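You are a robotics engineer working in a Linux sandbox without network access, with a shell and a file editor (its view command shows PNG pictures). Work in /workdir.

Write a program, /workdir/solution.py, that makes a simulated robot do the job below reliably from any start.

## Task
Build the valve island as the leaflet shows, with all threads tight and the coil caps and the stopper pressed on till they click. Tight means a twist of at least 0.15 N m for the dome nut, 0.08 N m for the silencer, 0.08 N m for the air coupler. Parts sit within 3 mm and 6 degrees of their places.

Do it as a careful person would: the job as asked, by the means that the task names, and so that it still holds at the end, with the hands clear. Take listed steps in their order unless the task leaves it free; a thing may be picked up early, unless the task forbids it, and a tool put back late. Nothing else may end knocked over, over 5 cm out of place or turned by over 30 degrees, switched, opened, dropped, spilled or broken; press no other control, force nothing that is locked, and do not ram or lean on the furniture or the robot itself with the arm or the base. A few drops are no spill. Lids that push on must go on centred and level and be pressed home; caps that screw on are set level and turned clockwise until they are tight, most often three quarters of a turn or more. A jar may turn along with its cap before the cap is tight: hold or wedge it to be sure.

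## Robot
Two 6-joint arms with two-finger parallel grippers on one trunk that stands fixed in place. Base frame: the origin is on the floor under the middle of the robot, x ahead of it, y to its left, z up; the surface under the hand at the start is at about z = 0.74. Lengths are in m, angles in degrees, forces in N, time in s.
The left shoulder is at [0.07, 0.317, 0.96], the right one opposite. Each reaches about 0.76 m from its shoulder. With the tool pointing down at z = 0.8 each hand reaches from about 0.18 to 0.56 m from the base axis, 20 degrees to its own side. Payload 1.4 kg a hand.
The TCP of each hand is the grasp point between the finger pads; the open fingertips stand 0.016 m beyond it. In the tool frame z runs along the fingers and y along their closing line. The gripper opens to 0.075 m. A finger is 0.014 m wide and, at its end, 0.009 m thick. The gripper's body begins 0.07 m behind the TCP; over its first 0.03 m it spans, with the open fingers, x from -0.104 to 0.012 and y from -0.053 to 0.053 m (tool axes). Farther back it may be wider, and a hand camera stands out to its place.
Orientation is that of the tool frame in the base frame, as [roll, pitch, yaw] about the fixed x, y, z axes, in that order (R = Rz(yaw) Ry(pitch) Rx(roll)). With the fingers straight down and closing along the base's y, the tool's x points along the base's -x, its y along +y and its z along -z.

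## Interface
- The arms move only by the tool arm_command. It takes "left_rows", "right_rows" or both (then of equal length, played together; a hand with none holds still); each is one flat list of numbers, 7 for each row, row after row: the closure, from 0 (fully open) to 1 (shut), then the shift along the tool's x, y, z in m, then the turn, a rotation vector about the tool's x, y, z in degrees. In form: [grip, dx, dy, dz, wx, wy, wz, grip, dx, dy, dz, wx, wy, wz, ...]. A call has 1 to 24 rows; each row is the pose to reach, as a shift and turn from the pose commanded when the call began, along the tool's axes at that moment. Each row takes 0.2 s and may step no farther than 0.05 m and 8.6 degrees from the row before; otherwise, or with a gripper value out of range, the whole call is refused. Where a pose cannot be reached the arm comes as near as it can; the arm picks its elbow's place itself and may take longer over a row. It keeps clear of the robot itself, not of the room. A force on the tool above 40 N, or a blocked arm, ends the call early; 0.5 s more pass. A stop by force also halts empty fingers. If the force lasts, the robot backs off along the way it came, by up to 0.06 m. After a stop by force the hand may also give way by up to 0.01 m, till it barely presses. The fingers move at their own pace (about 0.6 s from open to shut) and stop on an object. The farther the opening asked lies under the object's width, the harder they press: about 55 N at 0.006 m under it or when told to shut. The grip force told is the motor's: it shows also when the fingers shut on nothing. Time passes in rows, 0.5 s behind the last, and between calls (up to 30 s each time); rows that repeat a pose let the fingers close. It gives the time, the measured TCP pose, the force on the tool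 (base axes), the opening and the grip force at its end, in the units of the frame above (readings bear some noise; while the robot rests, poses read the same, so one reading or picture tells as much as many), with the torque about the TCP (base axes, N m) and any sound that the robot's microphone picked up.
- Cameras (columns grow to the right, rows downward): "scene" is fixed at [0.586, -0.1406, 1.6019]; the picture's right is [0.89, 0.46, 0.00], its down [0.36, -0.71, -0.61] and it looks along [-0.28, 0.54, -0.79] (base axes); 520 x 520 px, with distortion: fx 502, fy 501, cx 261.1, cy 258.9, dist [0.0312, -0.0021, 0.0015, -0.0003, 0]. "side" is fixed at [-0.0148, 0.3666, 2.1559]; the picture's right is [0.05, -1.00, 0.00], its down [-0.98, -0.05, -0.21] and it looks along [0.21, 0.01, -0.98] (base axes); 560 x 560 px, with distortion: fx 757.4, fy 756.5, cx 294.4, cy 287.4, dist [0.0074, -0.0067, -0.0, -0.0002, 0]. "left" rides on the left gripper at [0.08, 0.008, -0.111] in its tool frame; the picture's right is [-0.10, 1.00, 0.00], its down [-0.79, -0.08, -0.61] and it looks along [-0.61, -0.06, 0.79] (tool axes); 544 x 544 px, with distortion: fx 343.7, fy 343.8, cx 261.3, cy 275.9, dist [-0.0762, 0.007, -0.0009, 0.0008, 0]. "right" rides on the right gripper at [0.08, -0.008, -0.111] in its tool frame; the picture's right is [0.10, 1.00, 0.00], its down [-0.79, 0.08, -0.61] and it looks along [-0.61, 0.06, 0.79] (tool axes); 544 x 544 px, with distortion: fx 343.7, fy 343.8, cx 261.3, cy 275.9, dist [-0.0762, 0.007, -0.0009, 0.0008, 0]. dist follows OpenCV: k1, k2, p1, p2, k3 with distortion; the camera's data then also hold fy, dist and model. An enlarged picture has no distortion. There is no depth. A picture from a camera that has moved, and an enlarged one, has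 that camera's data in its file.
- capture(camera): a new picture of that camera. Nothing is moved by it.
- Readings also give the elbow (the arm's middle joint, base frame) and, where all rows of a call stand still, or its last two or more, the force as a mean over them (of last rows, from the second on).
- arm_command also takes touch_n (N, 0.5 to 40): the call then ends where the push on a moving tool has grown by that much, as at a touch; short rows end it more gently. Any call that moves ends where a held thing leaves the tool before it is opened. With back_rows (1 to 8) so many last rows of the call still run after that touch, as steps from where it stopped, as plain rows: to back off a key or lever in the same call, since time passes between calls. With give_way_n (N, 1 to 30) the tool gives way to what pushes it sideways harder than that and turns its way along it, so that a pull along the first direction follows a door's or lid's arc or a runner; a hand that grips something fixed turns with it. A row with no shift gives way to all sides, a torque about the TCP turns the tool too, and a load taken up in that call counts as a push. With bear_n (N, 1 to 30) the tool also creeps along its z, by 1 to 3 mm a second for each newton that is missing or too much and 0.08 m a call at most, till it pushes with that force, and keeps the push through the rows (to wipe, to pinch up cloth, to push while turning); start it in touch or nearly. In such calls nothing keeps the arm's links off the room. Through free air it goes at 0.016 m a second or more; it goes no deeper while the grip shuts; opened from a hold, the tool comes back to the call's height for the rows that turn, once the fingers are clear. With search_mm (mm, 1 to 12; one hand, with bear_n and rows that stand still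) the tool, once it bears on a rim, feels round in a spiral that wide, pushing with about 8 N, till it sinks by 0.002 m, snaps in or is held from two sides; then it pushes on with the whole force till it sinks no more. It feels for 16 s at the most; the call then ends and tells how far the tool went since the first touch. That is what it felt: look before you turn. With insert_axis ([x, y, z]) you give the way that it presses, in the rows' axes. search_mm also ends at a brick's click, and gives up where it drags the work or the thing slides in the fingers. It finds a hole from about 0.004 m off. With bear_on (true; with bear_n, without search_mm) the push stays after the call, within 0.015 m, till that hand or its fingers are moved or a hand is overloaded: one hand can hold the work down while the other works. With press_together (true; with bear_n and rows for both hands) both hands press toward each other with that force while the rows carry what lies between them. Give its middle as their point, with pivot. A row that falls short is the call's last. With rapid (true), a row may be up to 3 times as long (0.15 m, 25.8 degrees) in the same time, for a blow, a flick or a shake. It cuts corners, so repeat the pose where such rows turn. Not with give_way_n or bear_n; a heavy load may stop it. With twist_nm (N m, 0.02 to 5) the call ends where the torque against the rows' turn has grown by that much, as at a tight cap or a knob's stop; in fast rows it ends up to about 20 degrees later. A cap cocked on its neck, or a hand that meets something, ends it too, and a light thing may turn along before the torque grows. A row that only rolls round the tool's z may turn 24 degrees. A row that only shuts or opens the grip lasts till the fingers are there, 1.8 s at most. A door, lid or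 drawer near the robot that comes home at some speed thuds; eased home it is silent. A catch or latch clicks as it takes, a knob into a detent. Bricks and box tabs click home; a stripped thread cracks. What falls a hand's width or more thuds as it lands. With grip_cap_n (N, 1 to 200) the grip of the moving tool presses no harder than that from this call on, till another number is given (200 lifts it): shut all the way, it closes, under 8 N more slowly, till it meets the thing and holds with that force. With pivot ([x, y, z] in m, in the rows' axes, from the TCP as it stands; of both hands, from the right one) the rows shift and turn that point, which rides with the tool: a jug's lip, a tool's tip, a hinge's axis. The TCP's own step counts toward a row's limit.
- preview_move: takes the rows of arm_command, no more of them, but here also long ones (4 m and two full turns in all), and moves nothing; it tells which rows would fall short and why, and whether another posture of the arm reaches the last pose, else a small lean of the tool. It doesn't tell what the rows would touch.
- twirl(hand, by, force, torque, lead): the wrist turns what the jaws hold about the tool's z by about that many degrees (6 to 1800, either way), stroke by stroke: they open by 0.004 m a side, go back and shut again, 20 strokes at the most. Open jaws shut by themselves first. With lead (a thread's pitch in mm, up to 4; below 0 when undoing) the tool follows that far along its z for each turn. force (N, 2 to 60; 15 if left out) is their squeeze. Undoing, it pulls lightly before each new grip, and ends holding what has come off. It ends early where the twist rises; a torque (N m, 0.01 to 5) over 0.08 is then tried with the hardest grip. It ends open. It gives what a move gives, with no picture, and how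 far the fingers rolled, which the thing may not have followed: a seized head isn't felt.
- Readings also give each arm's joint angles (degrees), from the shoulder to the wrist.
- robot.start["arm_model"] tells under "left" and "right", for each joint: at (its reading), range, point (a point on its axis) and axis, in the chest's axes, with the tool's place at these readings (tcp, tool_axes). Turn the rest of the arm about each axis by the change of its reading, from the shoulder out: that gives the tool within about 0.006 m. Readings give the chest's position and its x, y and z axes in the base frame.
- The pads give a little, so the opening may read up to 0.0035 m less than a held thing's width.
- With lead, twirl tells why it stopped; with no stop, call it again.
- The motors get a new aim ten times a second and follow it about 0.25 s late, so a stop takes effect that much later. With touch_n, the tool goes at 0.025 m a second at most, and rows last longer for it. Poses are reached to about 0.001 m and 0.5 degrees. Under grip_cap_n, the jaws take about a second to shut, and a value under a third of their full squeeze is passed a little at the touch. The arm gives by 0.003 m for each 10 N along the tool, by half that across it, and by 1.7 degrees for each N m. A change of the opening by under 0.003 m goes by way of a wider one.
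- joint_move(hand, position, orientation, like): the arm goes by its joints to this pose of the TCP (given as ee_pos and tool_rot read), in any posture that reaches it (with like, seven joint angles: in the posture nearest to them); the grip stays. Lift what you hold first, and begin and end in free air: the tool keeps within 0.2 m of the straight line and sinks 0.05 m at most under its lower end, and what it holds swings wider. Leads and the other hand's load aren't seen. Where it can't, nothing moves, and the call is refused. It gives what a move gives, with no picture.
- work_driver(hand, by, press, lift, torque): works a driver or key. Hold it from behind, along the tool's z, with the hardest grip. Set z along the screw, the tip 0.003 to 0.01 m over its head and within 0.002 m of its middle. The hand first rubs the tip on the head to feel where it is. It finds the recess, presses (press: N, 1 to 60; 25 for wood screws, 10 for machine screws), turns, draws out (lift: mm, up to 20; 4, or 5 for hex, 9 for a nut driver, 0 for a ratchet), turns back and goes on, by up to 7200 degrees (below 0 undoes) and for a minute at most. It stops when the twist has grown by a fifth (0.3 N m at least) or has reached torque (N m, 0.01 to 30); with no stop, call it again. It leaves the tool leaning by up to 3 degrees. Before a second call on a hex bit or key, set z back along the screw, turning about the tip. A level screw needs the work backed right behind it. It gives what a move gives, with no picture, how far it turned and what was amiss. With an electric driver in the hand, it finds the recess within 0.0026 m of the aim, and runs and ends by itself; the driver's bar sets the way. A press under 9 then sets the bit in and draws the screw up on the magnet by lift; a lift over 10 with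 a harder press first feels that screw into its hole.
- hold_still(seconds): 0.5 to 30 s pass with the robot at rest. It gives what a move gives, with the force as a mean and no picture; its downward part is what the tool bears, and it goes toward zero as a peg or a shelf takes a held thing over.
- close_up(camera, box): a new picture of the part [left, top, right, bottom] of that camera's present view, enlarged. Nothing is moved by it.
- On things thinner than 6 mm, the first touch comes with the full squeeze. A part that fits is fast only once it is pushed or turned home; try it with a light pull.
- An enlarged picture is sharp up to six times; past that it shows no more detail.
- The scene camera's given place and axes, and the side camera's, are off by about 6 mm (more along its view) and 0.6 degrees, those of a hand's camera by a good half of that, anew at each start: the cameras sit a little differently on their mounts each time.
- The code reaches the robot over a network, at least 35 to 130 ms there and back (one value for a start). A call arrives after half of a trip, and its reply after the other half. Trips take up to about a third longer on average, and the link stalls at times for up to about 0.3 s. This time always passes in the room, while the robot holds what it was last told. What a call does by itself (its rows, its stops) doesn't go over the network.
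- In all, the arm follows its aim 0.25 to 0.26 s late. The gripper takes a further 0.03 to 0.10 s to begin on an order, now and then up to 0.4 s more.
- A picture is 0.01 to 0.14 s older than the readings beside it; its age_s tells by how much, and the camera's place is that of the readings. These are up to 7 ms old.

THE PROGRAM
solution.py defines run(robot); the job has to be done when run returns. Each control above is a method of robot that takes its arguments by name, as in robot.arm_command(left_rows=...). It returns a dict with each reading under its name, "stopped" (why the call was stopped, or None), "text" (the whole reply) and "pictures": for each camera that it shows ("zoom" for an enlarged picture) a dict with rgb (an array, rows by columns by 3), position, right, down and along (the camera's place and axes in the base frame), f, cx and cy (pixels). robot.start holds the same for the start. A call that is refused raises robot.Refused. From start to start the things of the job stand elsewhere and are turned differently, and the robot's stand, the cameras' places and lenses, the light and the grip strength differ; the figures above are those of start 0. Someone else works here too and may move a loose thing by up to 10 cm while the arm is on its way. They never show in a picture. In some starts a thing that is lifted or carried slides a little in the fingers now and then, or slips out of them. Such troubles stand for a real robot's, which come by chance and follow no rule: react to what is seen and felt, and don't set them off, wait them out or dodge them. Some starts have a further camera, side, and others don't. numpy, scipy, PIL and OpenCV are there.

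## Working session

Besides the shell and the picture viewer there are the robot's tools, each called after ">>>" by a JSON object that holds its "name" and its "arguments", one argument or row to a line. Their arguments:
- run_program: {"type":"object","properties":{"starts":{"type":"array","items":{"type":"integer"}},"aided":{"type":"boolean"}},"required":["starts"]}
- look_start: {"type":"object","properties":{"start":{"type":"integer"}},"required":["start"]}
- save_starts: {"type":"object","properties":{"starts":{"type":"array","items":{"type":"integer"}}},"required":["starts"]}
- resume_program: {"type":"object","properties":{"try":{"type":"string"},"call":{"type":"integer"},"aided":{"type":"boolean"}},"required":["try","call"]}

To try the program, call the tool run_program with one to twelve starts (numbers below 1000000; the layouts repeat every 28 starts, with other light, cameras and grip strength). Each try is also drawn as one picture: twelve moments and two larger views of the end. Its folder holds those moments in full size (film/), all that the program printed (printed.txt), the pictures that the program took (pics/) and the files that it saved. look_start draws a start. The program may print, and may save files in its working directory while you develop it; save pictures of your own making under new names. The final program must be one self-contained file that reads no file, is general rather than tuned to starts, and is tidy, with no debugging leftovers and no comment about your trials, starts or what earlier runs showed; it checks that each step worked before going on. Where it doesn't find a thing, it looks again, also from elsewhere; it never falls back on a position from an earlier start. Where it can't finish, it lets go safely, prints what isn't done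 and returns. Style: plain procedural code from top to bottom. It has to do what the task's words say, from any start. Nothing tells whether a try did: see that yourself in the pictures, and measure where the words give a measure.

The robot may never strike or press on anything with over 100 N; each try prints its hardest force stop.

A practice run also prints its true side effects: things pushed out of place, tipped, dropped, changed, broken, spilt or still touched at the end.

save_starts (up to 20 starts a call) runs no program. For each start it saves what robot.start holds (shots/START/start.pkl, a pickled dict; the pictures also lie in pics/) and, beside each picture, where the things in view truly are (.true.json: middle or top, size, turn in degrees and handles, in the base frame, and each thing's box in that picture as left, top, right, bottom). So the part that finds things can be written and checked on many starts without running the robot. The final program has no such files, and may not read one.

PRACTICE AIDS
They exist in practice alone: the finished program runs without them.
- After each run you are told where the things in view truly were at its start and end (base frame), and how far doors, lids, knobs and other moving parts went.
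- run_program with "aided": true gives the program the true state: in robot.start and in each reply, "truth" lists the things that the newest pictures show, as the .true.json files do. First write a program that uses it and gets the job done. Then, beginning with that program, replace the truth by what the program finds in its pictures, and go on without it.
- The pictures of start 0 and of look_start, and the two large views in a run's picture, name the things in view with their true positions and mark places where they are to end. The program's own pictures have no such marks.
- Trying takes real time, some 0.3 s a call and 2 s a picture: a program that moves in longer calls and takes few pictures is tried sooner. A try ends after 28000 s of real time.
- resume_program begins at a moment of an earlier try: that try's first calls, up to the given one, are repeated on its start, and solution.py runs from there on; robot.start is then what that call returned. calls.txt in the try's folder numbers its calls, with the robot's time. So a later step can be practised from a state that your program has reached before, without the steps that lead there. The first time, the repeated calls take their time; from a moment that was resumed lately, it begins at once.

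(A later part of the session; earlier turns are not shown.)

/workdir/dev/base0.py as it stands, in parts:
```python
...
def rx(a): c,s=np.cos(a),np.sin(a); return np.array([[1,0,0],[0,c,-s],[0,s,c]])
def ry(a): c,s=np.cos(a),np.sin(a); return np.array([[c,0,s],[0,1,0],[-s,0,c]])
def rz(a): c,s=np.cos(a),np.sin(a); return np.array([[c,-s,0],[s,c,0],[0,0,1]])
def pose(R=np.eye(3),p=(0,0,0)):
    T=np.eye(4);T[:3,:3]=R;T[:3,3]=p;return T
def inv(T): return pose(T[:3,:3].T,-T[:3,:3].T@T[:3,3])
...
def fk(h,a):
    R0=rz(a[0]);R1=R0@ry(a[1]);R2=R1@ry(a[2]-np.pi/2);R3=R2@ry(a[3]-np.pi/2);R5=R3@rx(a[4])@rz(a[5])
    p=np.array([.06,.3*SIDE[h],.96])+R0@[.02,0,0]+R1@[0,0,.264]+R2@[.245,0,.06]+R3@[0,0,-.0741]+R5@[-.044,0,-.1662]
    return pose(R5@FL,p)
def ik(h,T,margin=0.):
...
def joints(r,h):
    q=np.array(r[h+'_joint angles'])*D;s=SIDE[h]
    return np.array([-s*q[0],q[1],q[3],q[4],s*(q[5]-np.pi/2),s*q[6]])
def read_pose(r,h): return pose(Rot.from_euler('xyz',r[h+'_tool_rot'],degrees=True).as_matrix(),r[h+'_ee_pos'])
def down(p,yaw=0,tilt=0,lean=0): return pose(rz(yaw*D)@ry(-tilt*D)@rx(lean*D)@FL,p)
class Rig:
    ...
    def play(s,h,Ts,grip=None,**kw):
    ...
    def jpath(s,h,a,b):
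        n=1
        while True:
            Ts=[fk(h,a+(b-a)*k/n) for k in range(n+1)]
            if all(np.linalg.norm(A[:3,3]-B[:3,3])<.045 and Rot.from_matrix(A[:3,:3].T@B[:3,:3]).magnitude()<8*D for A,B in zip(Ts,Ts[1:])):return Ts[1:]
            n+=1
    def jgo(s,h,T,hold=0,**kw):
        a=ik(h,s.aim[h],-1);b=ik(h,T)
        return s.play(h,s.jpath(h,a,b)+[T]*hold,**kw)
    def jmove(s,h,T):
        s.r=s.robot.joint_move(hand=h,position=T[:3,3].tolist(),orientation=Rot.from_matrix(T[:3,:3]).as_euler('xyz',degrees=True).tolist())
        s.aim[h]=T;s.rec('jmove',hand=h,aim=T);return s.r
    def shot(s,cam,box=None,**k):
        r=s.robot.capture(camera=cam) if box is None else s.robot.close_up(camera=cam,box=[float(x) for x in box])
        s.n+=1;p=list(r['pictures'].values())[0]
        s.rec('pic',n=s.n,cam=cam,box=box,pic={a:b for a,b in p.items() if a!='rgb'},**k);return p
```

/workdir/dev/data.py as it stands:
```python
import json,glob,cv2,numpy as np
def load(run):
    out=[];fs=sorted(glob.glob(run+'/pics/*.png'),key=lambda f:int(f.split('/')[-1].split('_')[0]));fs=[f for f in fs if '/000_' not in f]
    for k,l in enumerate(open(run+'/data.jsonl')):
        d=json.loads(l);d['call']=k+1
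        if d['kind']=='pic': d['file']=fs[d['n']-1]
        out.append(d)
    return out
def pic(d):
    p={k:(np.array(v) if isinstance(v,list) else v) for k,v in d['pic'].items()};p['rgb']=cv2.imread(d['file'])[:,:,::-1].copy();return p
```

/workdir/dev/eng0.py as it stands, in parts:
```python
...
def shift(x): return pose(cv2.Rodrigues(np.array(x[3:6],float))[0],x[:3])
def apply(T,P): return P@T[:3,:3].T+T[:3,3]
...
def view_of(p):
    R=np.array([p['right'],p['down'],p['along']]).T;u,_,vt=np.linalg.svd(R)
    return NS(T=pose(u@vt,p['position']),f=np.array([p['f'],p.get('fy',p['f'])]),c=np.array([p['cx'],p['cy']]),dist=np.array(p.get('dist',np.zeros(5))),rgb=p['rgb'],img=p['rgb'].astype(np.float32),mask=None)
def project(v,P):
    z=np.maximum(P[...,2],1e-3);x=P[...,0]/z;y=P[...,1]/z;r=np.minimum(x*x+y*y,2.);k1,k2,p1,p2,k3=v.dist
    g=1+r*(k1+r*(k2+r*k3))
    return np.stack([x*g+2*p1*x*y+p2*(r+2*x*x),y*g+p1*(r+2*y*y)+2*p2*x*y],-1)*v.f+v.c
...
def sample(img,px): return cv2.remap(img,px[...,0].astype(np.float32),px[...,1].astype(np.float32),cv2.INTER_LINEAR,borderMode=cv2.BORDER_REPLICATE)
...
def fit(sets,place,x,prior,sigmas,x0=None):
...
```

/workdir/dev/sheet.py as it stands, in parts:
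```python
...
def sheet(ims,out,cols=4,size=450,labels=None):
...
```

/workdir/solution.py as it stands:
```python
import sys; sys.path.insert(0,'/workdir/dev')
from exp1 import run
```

View /workdir/pics/s.png

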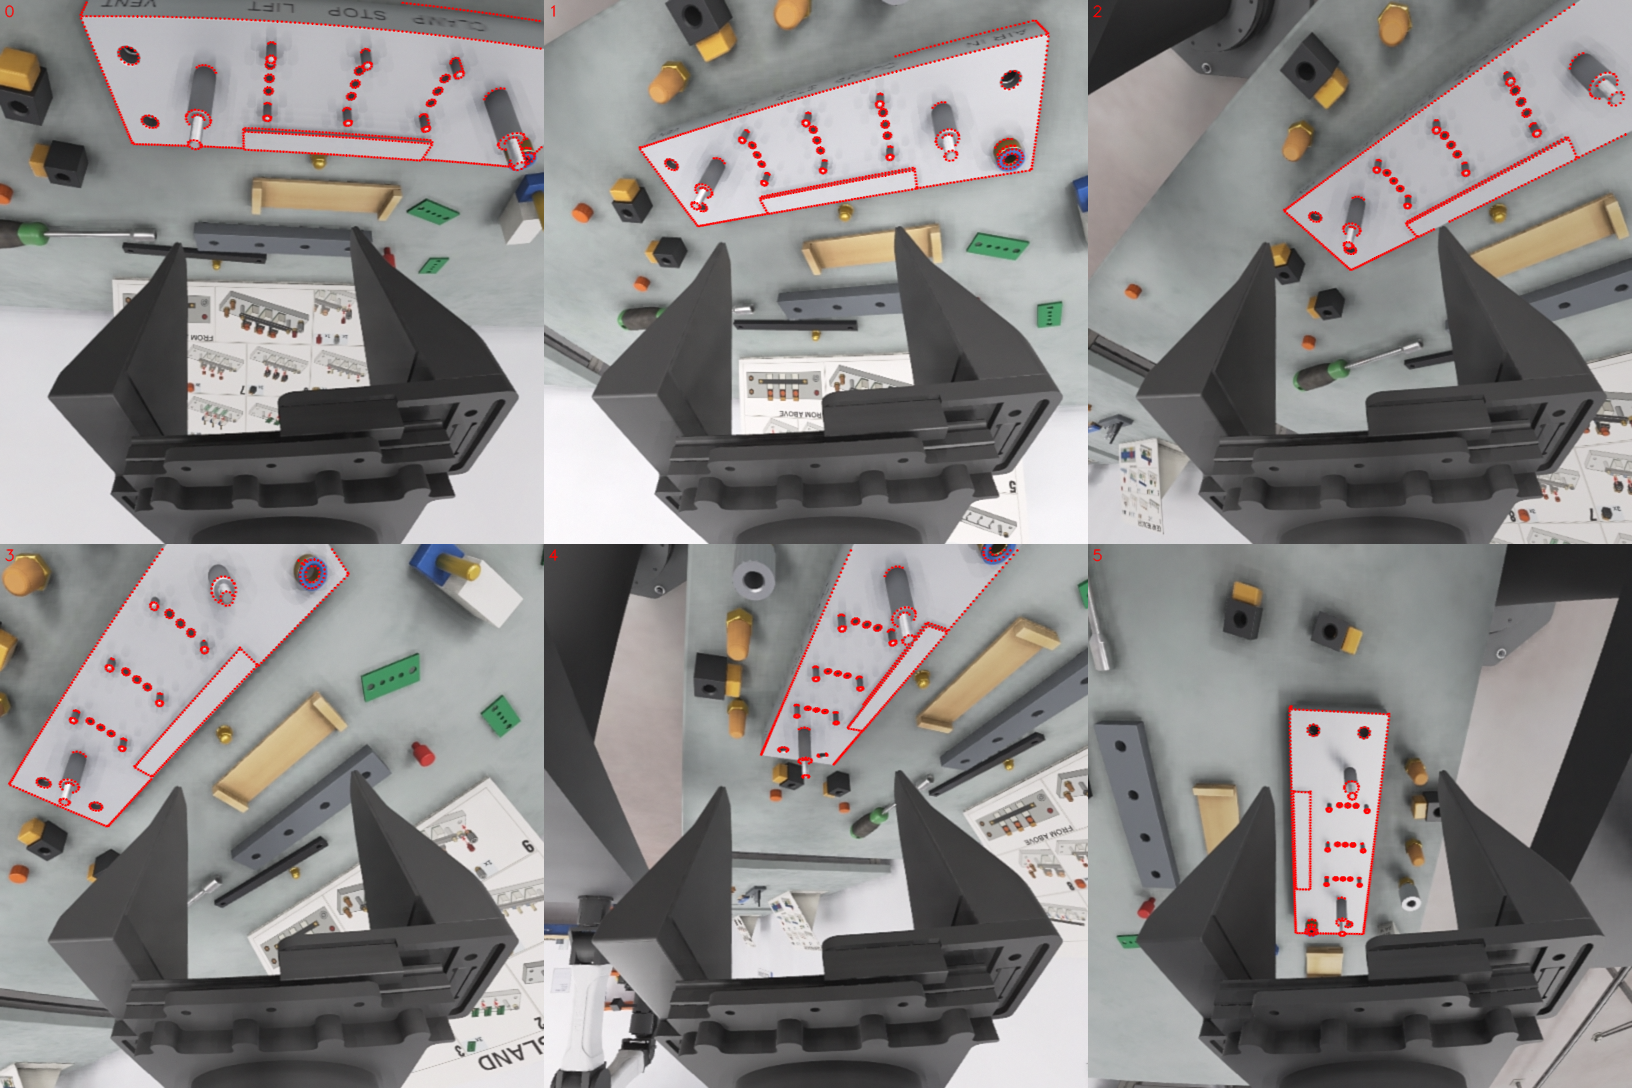

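```bash
cd /workdir; cat > dev/cal2.py <<'EOF'
import sys,pickle;sys.path.insert(0,'/workdir/dev')
from eng0 import *;from data import *;from base0 import *
from scipy.optimize import least_squares
np.set_printoptions(precision=2,suppress=True,linewidth=170)
def lg(T):return np.r_[T[:3,3],Rot.from_matrix(T[:3,:3]).as_rotvec()]
def torque(h,a):
    R0=np.eye(3);R1=ry(a[1]);R2=R1@ry(a[2]-np.pi/2);R3=R2@ry(a[3]-np.pi/2);R4=R3@rx(a[4]);R5=R4@rz(a[5])
    p1=np.zeros(3);p2=R1@[0,0,.264];p3=p2+R2@[.245,0,.06];p4=p3+R3@[0,0,-.0741];tip=p4+R5@[0,0,-.07]
    ms=[(p2*.5,1.2,1),(p2*.45+p3*.55,1.,2),(p3+R3@[.02,0,-.06],.75,3),(tip,.8,5)]
    ax=[(np.array([0,1,0]),p1,1),(np.array([0,1,0]),p2,2),(np.array([0,1,0]),p3,3),(R3[:,0],p4,4),(R4[:,2],p4,5)]
    return np.r_[0,[sum(np.cross(c-p,[0,0,-9.81*m])@u for c,m,l in ms if l>=k) for u,p,k in ax]]
def getdata(run,h):
    out,_=pickle.load(open(run+'/fit.pkl','rb'));L=load(run);O=[]
    for o in out:
        d=o['d']
        if d['cam']!=h or o['q']<.6 or o['n']<150:continue
        mv=[x for x in L[:d['call']] if x['kind']!='pic' and x['hand']==h]
        aim=ik(h,np.array(mv[-1]['aim']),-1);prev=ik(h,np.array(mv[-2]['aim']),-1)
        a=joints(d,h);v=view_of(pic(d))
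        O.append(NS(a=a,aim=aim,prev=prev,T=o['T'],H=o['H'],M=o['M'],cam=v.T,tau=torque(h,a),d=d))
    return O
if __name__=='__main__':
  for run,h in(('runs/005_start16','left'),('runs/005_start3','right'),('runs/005_start19','left'),('runs/005_start19','right')):
    O=getdata(run,h);print('==',run,h,len(O))
    X=np.array([lg(inv(read_pose(o.d,h))@o.cam) for o in O]);print('cam in read tool',X.mean(0)*1e3,X.std(0)*1e3)
    X=np.array([lg(inv(fk(h,o.a))@read_pose(o.d,h)) for o in O]);print('read vs fk',X.mean(0)*1e3,X.std(0)*1e3)
    X=np.array([lg(inv(fk(h,o.a))@o.cam) for o in O]);Tc=shift(X.mean(0))
    E=np.array([lg(inv(o.cam)@o.M@inv(o.T)) for o in O]);print('raw err',E.mean(0)*[1e3,1e3,1e3,57,57,57],E.std(0)*[1e3,1e3,1e3,57,57,57])
    lag=np.array([o.a-o.aim for o in O])/D;sg=np.sign(np.array([o.aim-o.prev for o in O]));tau=np.array([o.tau for o in O])
    print('lag mean',lag.mean(0),'by dir',(lag*sg).mean(0),'rest',(lag-lag.mean(0)-sg*(lag*sg).mean(0)).std(0))
    for name in('off','off+flex','off+flex+lash','off+flex+lash+dir','all'):
        def res(x):
            r=[]
            for o,s in zip(O,sg):
                dq=x[:6].copy()
                if 'flex' in name or name=='all':dq+=x[15:21]*o.tau
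                if 'lash' in name or name=='all':dq+=x[21:27]*np.tanh(o.tau/.1)
                if 'dir' in name or name=='all':dq+=x[27:33]*s
                if name=='all':dq+=x[33:39]*(o.a-[0,.3,2,.8,0,0])
                C=fk(h,o.a+dq)@Tc@shift(x[6:12]);Mm=o.M@shift([x[12],x[13],0,0,0,x[14]])
                r.append(lg(inv(Mm@inv(o.T)@inv(Tc))@C@inv(Tc)))
            return np.array(r)
        w=np.array([1/.001]*3+[1/.004]*3);pr=np.r_[[.04]*6,[.004]*3,[.008]*3,.0005,.0005,.006,[.02]*6,[.02]*6,[.02]*6,[.03]*6]
        s=least_squares(lambda x:np.r_[(res(x)*w).ravel(),x/pr],np.zeros(39),loss='soft_l1');x=s.x
        print(name,'rms',1.48*np.median(abs(res(x)),0)*[1e3,1e3,1e3,57,57,57])
    print(' off',x[:6]/D,'cam',x[6:9]*1e3,x[9:12]/D,'\n flex',x[15:21]/D,'lash',x[21:27]/D,'\n dir',x[27:33]/D,'gain',x[33:39]*100)
EOF
OMP_NUM_THREADS=1 python3 dev/cal2.py
```

```text
== runs/005_start16 left 50
cam in read tool [  80.34    7.23 -112.23 -496.56 -547.62 1601.47] [1.17 0.89 0.84 1.66 1.72 1.27]
read vs fk [-0.22  0.14  0.1   0.04 -0.   -0.17] [0.67 0.67 0.58 1.39 1.35 1.25]
raw err [ 0.62 -0.09 -2.26  0.79 -0.77  1.53] [3.47 3.36 2.41 1.03 1.18 1.44]
lag mean [-0.29 -0.05 -0.39  0.59  0.06  0.19] by dir [-0.26 -0.76 -0.5  -0.48 -0.67 -0.65] rest [0.37 0.52 0.88 0.61 0.18 0.4 ]
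off rms [0.75 0.72 0.76 0.17 0.18 0.2 ]
off+flex rms [0.64 0.65 0.59 0.14 0.17 0.19]
off+flex+lash rms [0.74 0.68 0.63 0.14 0.15 0.2 ]
off+flex+lash+dir rms [0.5  0.52 0.57 0.16 0.17 0.07]
all rms [0.46 0.51 0.43 0.16 0.17 0.08]
 off [-0.38  0.34  1.02  1.34  0.67 -1.46] cam [-2.22 -1.42 -4.32] [-0.4   0.18  0.32] 
 flex [-0.   -0.05 -0.15  0.98 -0.06  0.  ] lash [-0.    0.09  0.24  0.16  0.08  0.  ] 
 dir [-0.15 -0.08 -0.02 -0.03 -0.08 -0.07] gain [-0.17  0.9  -0.1   1.34 -0.04  0.01]
== runs/005_start3 right 49
cam in read tool [  80.61   -7.9  -110.68 -533.84 -484.23 1415.22] [0.84 0.94 0.92 1.71 1.51 1.58]
read vs fk [-0.    0.06 -0.1  -0.09  0.13 -0.06] [0.71 0.6  0.56 1.41 1.31 1.35]
raw err [-1.56 -3.75 -0.09 -1.06  0.89  1.28] [3.49 4.17 2.05 2.18 1.4  1.37]
lag mean [-0.33 -0.13  0.69 -0.44  0.08  0.2 ] by dir [-0.38 -0.89 -0.93 -0.61 -0.7  -0.7 ] rest [0.2  0.51 0.49 0.46 0.16 0.17]
off rms [0.86 0.65 1.08 0.28 0.17 0.26]
off+flex rms [0.83 0.49 0.75 0.25 0.19 0.26]
off+flex+lash rms [0.84 0.59 0.74 0.26 0.16 0.25]
off+flex+lash+dir rms [0.5  0.48 0.61 0.25 0.17 0.1 ]
all rms [0.41 0.59 0.6  0.23 0.17 0.12]
 off [-1.03  0.52  2.24 -2.94  2.57  0.36] cam [-0.61 -0.74 -0.62] [-0.26  0.28  0.21] 
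 flex [-0.   -0.21 -0.23  0.41 -0.11 -0.  ] lash [-0.    0.13  0.43  0.16  0.15 -0.  ] 
 dir [-0.13 -0.02 -0.   -0.02 -0.06 -0.  ] gain [-0.18  2.41 -1.35 -0.42  0.41  0.01]
== runs/005_start19 left 29
cam in read tool [  80.52    7.85 -112.18 -496.75 -548.27 1601.77] [0.78 1.06 0.87 1.8  1.8  1.31]
read vs fk [-0.08  0.01  0.13 -0.17  0.33 -0.22] [0.73 0.65 0.74 1.04 1.42 1.18]
raw err [-2.74  1.57  5.01  0.16  1.95 -0.16] [1.74 3.48 0.81 1.58 0.53 0.46]
lag mean [-0.04  0.2   0.12 -0.09  0.13  0.02] by dir [-0.18 -1.42 -0.77 -0.73 -0.76 -0.65] rest [0.18 0.39 0.56 0.58 0.21 0.15]
off rms [1.31 0.94 0.98 0.2  0.19 0.16]
off+flex rms [1.08 0.81 0.88 0.17 0.21 0.13]
off+flex+lash rms [1.11 0.85 0.88 0.17 0.2  0.13]
off+flex+lash+dir rms [0.39 0.73 0.41 0.14 0.16 0.14]
all rms [0.46 0.77 0.51 0.15 0.17 0.13]
 off [-0.61 -0.07 -1.23 -0.41  2.22  2.08] cam [1.9  0.86 4.65] [-0.22  0.37  0.09] 
 flex [ 0.   -0.03  0.32 -0.27  0.05 -0.  ] lash [ 0.   -0.02 -0.28  0.03  0.01  0.  ] 
 dir [-0.12 -0.1   0.    0.03 -0.12 -0.05] gain [ 0.3   0.41 -0.64 -1.03 -0.09 -0.04]
== runs/005_start19 right 29
cam in read tool [  80.29   -8.41 -110.66 -533.79 -484.06 1415.  ] [1.06 0.99 1.07 1.45 1.82 1.26]
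read vs fk [ 0.09  0.46 -0.03 -0.36  0.42 -0.03] [0.62 0.6  0.86 1.37 1.17 1.12]
raw err [ 6.62  0.87  0.24 -1.31 -1.5   0.56] [4.66 5.95 3.98 1.56 1.79 2.12]
lag mean [-0.24  0.15 -0.33  0.65  0.08  0.24] by dir [-0.16 -1.09 -0.68 -0.72 -0.7  -0.73] rest [0.28 0.46 0.66 0.61 0.17 0.25]
off rms [1.78 0.94 0.35 0.21 0.11 0.19]
off+flex rms [1.42 0.95 0.5  0.23 0.14 0.19]
off+flex+lash rms [1.4  0.9  0.53 0.21 0.12 0.2 ]
off+flex+lash+dir rms [0.81 0.65 0.52 0.13 0.1  0.11]
all rms [0.75 0.81 0.67 0.16 0.12 0.14]
 off [ 0.44 -0.51  0.21 -3.67 -0.79 -1.08] cam [-1.05  0.07  1.22] [-0.03 -0.    0.08] 
 flex [-0.   -0.03  0.06  0.01 -0.07 -0.  ] lash [-0.   -0.12  0.05  0.13  0.17 -0.  ] 
 dir [-0.11 -0.11 -0.1  -0.03 -0.07 -0.07] gain [-0.02  0.3  -1.09 -0.95  0.03  0.04]
```

```bash
cd /workdir; cat > dev/cal3.py <<'EOF'
import sys,pickle;sys.path.insert(0,'/workdir/dev')
from cal2 import *
def jac(h,a):
    T=fk(h,a);J=[]
    for d in np.eye(6):
        U=fk(h,a+1e-6*d);J.append(np.r_[U[:3,3]-T[:3,3],Rot.from_matrix(U[:3,:3]@T[:3,:3].T).as_rotvec()]/1e-6)
    return np.array(J).T
for run,h in(('runs/005_start16','left'),('runs/005_start3','right'),('runs/005_start19','left'),('runs/005_start19','right')):
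    O=getdata(run,h)
    tq=np.array([jac(h,o.a).T@np.r_[o.d[h+'_ft_force'],o.d[h+'_moment']] for o in O]);lag=np.array([o.a-o.aim for o in O])
    print(run,h,'K',np.array([np.polyfit(lag[:,i],tq[:,i],1)[0] for i in range(6)]),'corr',np.array([np.corrcoef(lag[:,i],tq[:,i])[0,1] for i in range(6)]),'tq std',tq.std(0))
O=getdata('runs/005_start16','left');masks=pickle.load(open('runs/005_start16/fit.pkl','rb'))[1]
xs=np.arange(.85,.15,-.001);ys=np.arange(.85,-.15,-.001);P=np.stack([*np.meshgrid(xs,ys,indexing='ij'),np.full((len(xs),len(ys)),.745)],-1)
acc=np.zeros(P.shape);best=np.zeros(P.shape[:2])
for o in O:
    v=view_of(pic(o.d));C=apply(o.T@inv(o.M),P);px=project(v,C);eye=(o.M@inv(o.T))[:3,3]
    ok=(px>0).all(-1)&(px<543).all(-1)&(sample(masks['left'],px)==0)&(C[...,2]>.05)&(np.hypot(C[...,0],C[...,1])<C[...,2]*1.2)
    w=ok*((eye[2]-.74)/np.linalg.norm(C,axis=-1));m=w>best;acc[m]=sample(v.img,px)[m];best[m]=w[m]
im=acc.astype(np.uint8)[:,:,::-1].copy()
for x in np.arange(.2,.85,.1):
    for y in np.arange(-.1,.85,.1):
        p=(int(round((.85-y)*1000)),int(round((.85-x)*1000)));cv2.drawMarker(im,p,(0,0,255),0,6);cv2.putText(im,f'{x:.1f},{y:.1f}',(p[0]+3,p[1]-3),0,.33,(0,0,255),1,cv2.LINE_AA)
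cv2.imwrite('pics/s.png',im)
EOF
rm -f pics/s.png; OMP_NUM_THREADS=1 python3 dev/cal3.py
```

```text
runs/005_start16 left K [-2.66 -4.99 13.81 -8.33  0.38  2.25] corr [-0.13 -0.36  0.45 -0.31  0.05  0.46] tq std [0.15 0.23 0.55 0.35 0.09 0.07]
runs/005_start3 right K [  3.1  -10.64  33.07 -25.04   0.41   2.64] corr [ 0.1  -0.67  0.86 -0.72  0.06  0.43] tq std [0.2  0.28 0.69 0.45 0.09 0.08]
runs/005_start19 left K [  9.2  -11.3   37.   -22.24   2.39   2.63] corr [ 0.18 -0.76  0.8  -0.56  0.4   0.29] tq std [0.22 0.38 0.78 0.65 0.08 0.1 ]
runs/005_start19 right K [ -0.15 -12.08  38.56 -16.01   0.59   1.96] corr [-0.   -0.7   0.8  -0.35  0.07  0.25] tq std [0.25 0.36 0.8  0.64 0.1  0.1 ]
```

View /workdir/pics/s.png

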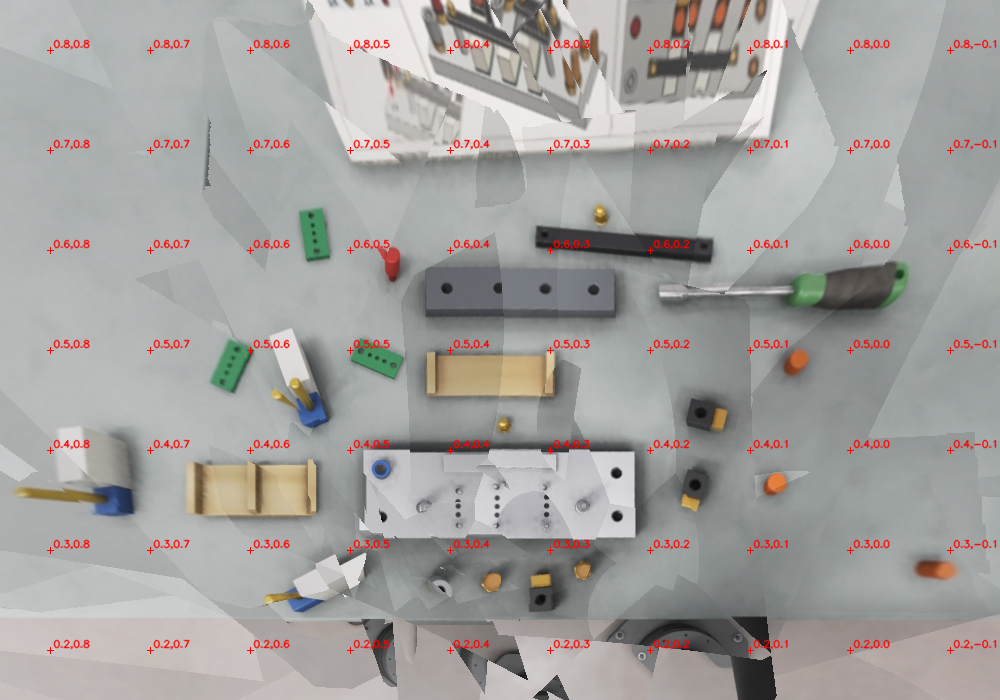

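```bash
cd /workdir; cat > dev/cal4.py <<'EOF'
import sys,pickle;sys.path.insert(0,'/workdir/dev')
from cal2 import *
def calib(run,h):
    O=getdata(run,h);X=np.array([lg(inv(fk(h,o.a))@o.cam) for o in O]);Tc=shift(X.mean(0));sg=np.sign(np.array([o.aim-o.prev for o in O]))
    def res(x):
        r=[]
        for o,s in zip(O,sg):
            C=fk(h,o.a+x[:6]+x[12:18]*o.tau-.0015*s)@Tc@shift(x[6:12]);r.append(lg(inv(o.M@inv(o.T)@inv(Tc))@C@inv(Tc)))
        return np.array(r)
    w=np.array([1/.001]*3+[1/.004]*3);pr=np.r_[[.04]*6,[.004]*3,[.008]*3,[.01]*6]
    x=least_squares(lambda x:np.r_[(res(x)*w).ravel(),x/pr],np.zeros(18),loss='soft_l1').x
    return x,Tc
if __name__=='__main__':
    x,Tc=calib('runs/005_start16','left');pickle.dump((x,Tc),open('dev/cal16.pkl','wb'));print(x*1e3,Tc)
    print(calib('runs/005_start3','right')[1].round(4).tolist(),Tc.round(4).tolist())
EOF
python3 dev/cal4.py
cat > dev/exp2.py <<'EOF'
from base0 import *
from eng0 import *
from cal2 import torque
import pickle
x,Tc=pickle.load(open('/workdir/dev/cal16.pkl','rb'))
def cam(a):return fk('left',a+x[:6]+x[12:18]*torque('left',a))@Tc@shift(x[6:12])
def run(robot):
    g=Rig(robot);h='left';rng=np.random.default_rng(0)
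    v0=view_of(robot.start['pictures']['left'])
    g.jmove('right',fk('right',np.array([-70,0,100,70,0,0])*D))
    things=dict(coupler=(.27,.41,.76,.03),silencer=(.281,.267,.76,.03),stopper=(.575,.458,.752,.025),nut=(.426,.347,.746,.016),coil=(.36,.156,.753,.032),cap=(.365,.076,.747,.02),
      valve=(.462,.546,.76,.05),gasket=(.495,.473,.741,.033),bar=(.608,.226,.744,.1),rest1=(.477,.36,.746,.075),rest2=(.362,.6,.746,.075),holder=(.557,.33,.75,.11),driver=(.56,.06,.755,.14),
      post=(.343,.43,.79,.035),fitting=(.377,.468,.77,.022),pins=(.343,.35,.768,.03),hole=(.333,.232,.764,.016),ledge=(.387,.4,.765,.025))
    for name,(px,py,pz,rad) in things.items():
        p=np.array([px,py,pz]);used=[]
        C=[]
        for k in range(4000):
            T=down(p+[rng.uniform(-.25,.15),rng.uniform(-.2,.2),0],rng.uniform(-180,180),rng.uniform(-10,45),0);T[2,3]=rng.uniform(.835,.95)
            a=ik(h,T,5*D)
            if a is None:continue
            c=T@Tc;q=apply(inv(c),p[None])[0];u=project(v0,q);r=rad*344/q[2]
            if q[2]<.1 or c[2,3]<.86 or (c[0,3]<.2 and c[2,3]<.98) or T[0,3]<.24 or u[1]-r<0 or u[1]+r>245 or u[0]-r<0 or u[0]+r>543:continue
            d=c[:3,3]-p;C.append((T,d/np.linalg.norm(d),np.linalg.norm(d)))
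        for k in range(4):
            if not C:break
            def cost(c):
                s=c[2]*4+(abs(c[1][2]-1) if k==0 else c[1][2]*1.5)
                return s+sum(max(0,c[1]@u-.6)*3 for u in used)
            T,u,_=min(C,key=cost);used.append(u)
            up=g.aim[h].copy();a=ik(h,up,-1);b=ik(h,T);Ts=g.jpath(h,a,b)
            if min(X[2,3] for X in Ts)<.83 or min((X@Tc)[0,3] for X in Ts)<.18:
                g.jgo(h,down((.36,.3,.93),0,15))
            g.jgo(h,T,hold=2);c=cam(joints(g.r,h));q=apply(inv(c),p[None])[0];u=project(v0,q);r=rad*344/q[2]
            g.shot(h,name=name,C=c,at=p);g.shot(h,np.clip([u[0]-r,u[1]-r,u[0]+r,u[1]+r],0,543).tolist(),name=name,C=c,at=p)
    g.jgo(h,down((.36,.3,.95),0,15))
    vs=view_of(robot.start['pictures']['side'])
    for roll in(0,90,-90):
        T=down((.52,.3,1.12),0,90)@pose(rz(roll*D));g.jgo(h,T,hold=2)
        for grip in((0,.5,1) if roll==0 else(0,)):
            g.play(h,[T]*4,grip=grip);a=joints(g.r,h);Tt=fk(h,a+x[:6]+x[12:18]*torque('left',a))
            for o,rad in(((-.01,0,-.07),.14),((-.02,0,-.03),.07)):
                q=apply(inv(vs.T)@Tt,np.array([o]))[0];u=project(vs,q);r=rad*vs.f[0]/q[2]
                g.shot('side',[u[0]-r,u[1]-r,u[0]+r,u[1]+r],name='gripper',Tt=Tt)
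        g.play(h,[T]*4,grip=0)
    T=down((.4,.3,1.2),0,60);g.jgo(h,T,hold=2)
    for grip in(0,.2,.4,.6,.7,.8,.9,1):
        g.play(h,[T]*4,grip=grip);g.shot(h,name='fingers');g.shot(h,[150,180,390,420],name='fingers')
EOF
sed -i 's/exp1/exp2/' solution.py
```

```text
[-11.03  45.38 -47.94  36.52  11.44 -18.69  -2.13  -1.38  -2.85  -5.74   4.57   6.52  -0.    -1.98   2.97   4.03  -4.15   0.  ] [[-0.1  -0.79 -0.61  0.08]
 [ 1.   -0.08 -0.06  0.01]
 [ 0.   -0.61  0.79 -0.11]
 [ 0.    0.    0.    1.  ]]
[[0.0976, -0.7868, -0.6095, 0.0806], [0.9952, 0.0772, 0.0598, -0.0079], [0.0, -0.6124, 0.7905, -0.1108], [0.0, 0.0, 0.0, 1.0]] [[-0.0972, -0.7869, -0.6094, 0.0801], [0.9953, -0.0768, -0.0596, 0.0074], [0.0001, -0.6123, 0.7907, -0.1121], [0.0, 0.0, 0.0, 1.0]]
```

>>> {"name": "run_program", "arguments": {
  "starts": [16]
}}

```text
start 16: the program ran to its end; ended at 359 s after 270 calls; force stops 0; side effects: none; picture: runs/006_start16/film.png
truly, at the start (base frame, m): valve manifold middle [0.355, 0.35, 0.776], turned -90.0 degrees; valve gasket middle [0.486, 0.623, 0.741], turned 66.0 degrees; air valve middle [0.372, 0.737, 0.764], turned 96.0 degrees; solenoid coil middle [0.432, 0.143, 0.753], turned 166.0 degrees; valve gasket middle [0.62, 0.537, 0.741], turned 98.0 degrees; air valve middle [0.265, 0.523, 0.764], turned 28.0 degrees; solenoid coil middle [0.36, 0.156, 0.753], turned 72.0 degrees; valve gasket middle [0.495, 0.473, 0.741], turned 156.0 degrees; air valve middle [0.462, 0.546, 0.764], turned 110.0 degrees; solenoid coil middle [0.258, 0.307, 0.753], turned -86.0 degrees; clamp bar middle [0.608, 0.226, 0.744], turned 85.0 degrees; coil cap middle [0.282, -0.078, 0.747], turned -63.0 degrees; coil cap middle [0.365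, 0.076, 0.747], turned 25.0 degrees; coil cap middle [0.487, 0.055, 0.747], turned 128.0 degrees; dome nut middle [0.638, 0.25, 0.746], turned 151.0 degrees; dome nut middle [0.426, 0.347, 0.746], turned 58.0 degrees
truly, at the end (base frame, m): valve manifold middle [0.356, 0.35, 0.776], turned -91.0 degrees; valve gasket middle [0.486, 0.623, 0.741], turned 66.0 degrees; air valve middle [0.372, 0.737, 0.764], turned 96.0 degrees; solenoid coil middle [0.432, 0.143, 0.753], turned 166.0 degrees; valve gasket middle [0.62, 0.537, 0.741], turned 98.0 degrees; air valve middle [0.265, 0.523, 0.764], turned 28.0 degrees; solenoid coil middle [0.36, 0.156, 0.753], turned 72.0 degrees; valve gasket middle [0.495, 0.473, 0.741], turned 156.0 degrees; air valve middle [0.462, 0.546, 0.764], turned 110.0 degrees; solenoid coil middle [0.258, 0.307, 0.753], turned -86.0 degrees; clamp bar middle [0.608, 0.226, 0.744], turned 85.0 degrees; coil cap middle [0.282, -0.078, 0.747], turned -63.0 degrees; coil cap middle [0.365, 0.076, 0.747], turned 25.0 degrees; coil cap middle [0.487, 0.055, 0.747], turned 128.0 degrees; dome nut middle [0.638, 0.25, 0.746], turned 151.0 degrees; dome nut middle [0.426, 0.347, 0.746], turned 58.0 degrees
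```

```bash
cd /workdir; rm -f pics/s.png; python3 - <<'EOF'
import sys,cv2,numpy as np;sys.path.insert(0,'dev')
from data import *;from sheet import sheet
L=[d for d in load('runs/006_start16') if d['kind']=='pic' and d['box']]
import collections;print(collections.Counter(d['name'] for d in L))
A=[d for d in L if d['name'] in('coupler','silencer','stopper','nut','coil','cap','valve','gasket')]
A=[d for i,d in enumerate(A) if i%4<3]
sheet([cv2.imread(d['file']) for d in A],'pics/s.png',6,310,[d['name']+str(d['call']) for d in A])
EOF
```

```text
Counter({'gripper': 10, 'fingers': 8, 'coupler': 4, 'silencer': 4, 'stopper': 4, 'nut': 4, 'coil': 4, 'cap': 4, 'valve': 4, 'gasket': 4, 'bar': 4, 'rest1': 4, 'rest2': 4, 'holder': 4, 'post': 4, 'fitting': 4, 'pins': 4, 'hole': 4, 'ledge': 4})
```

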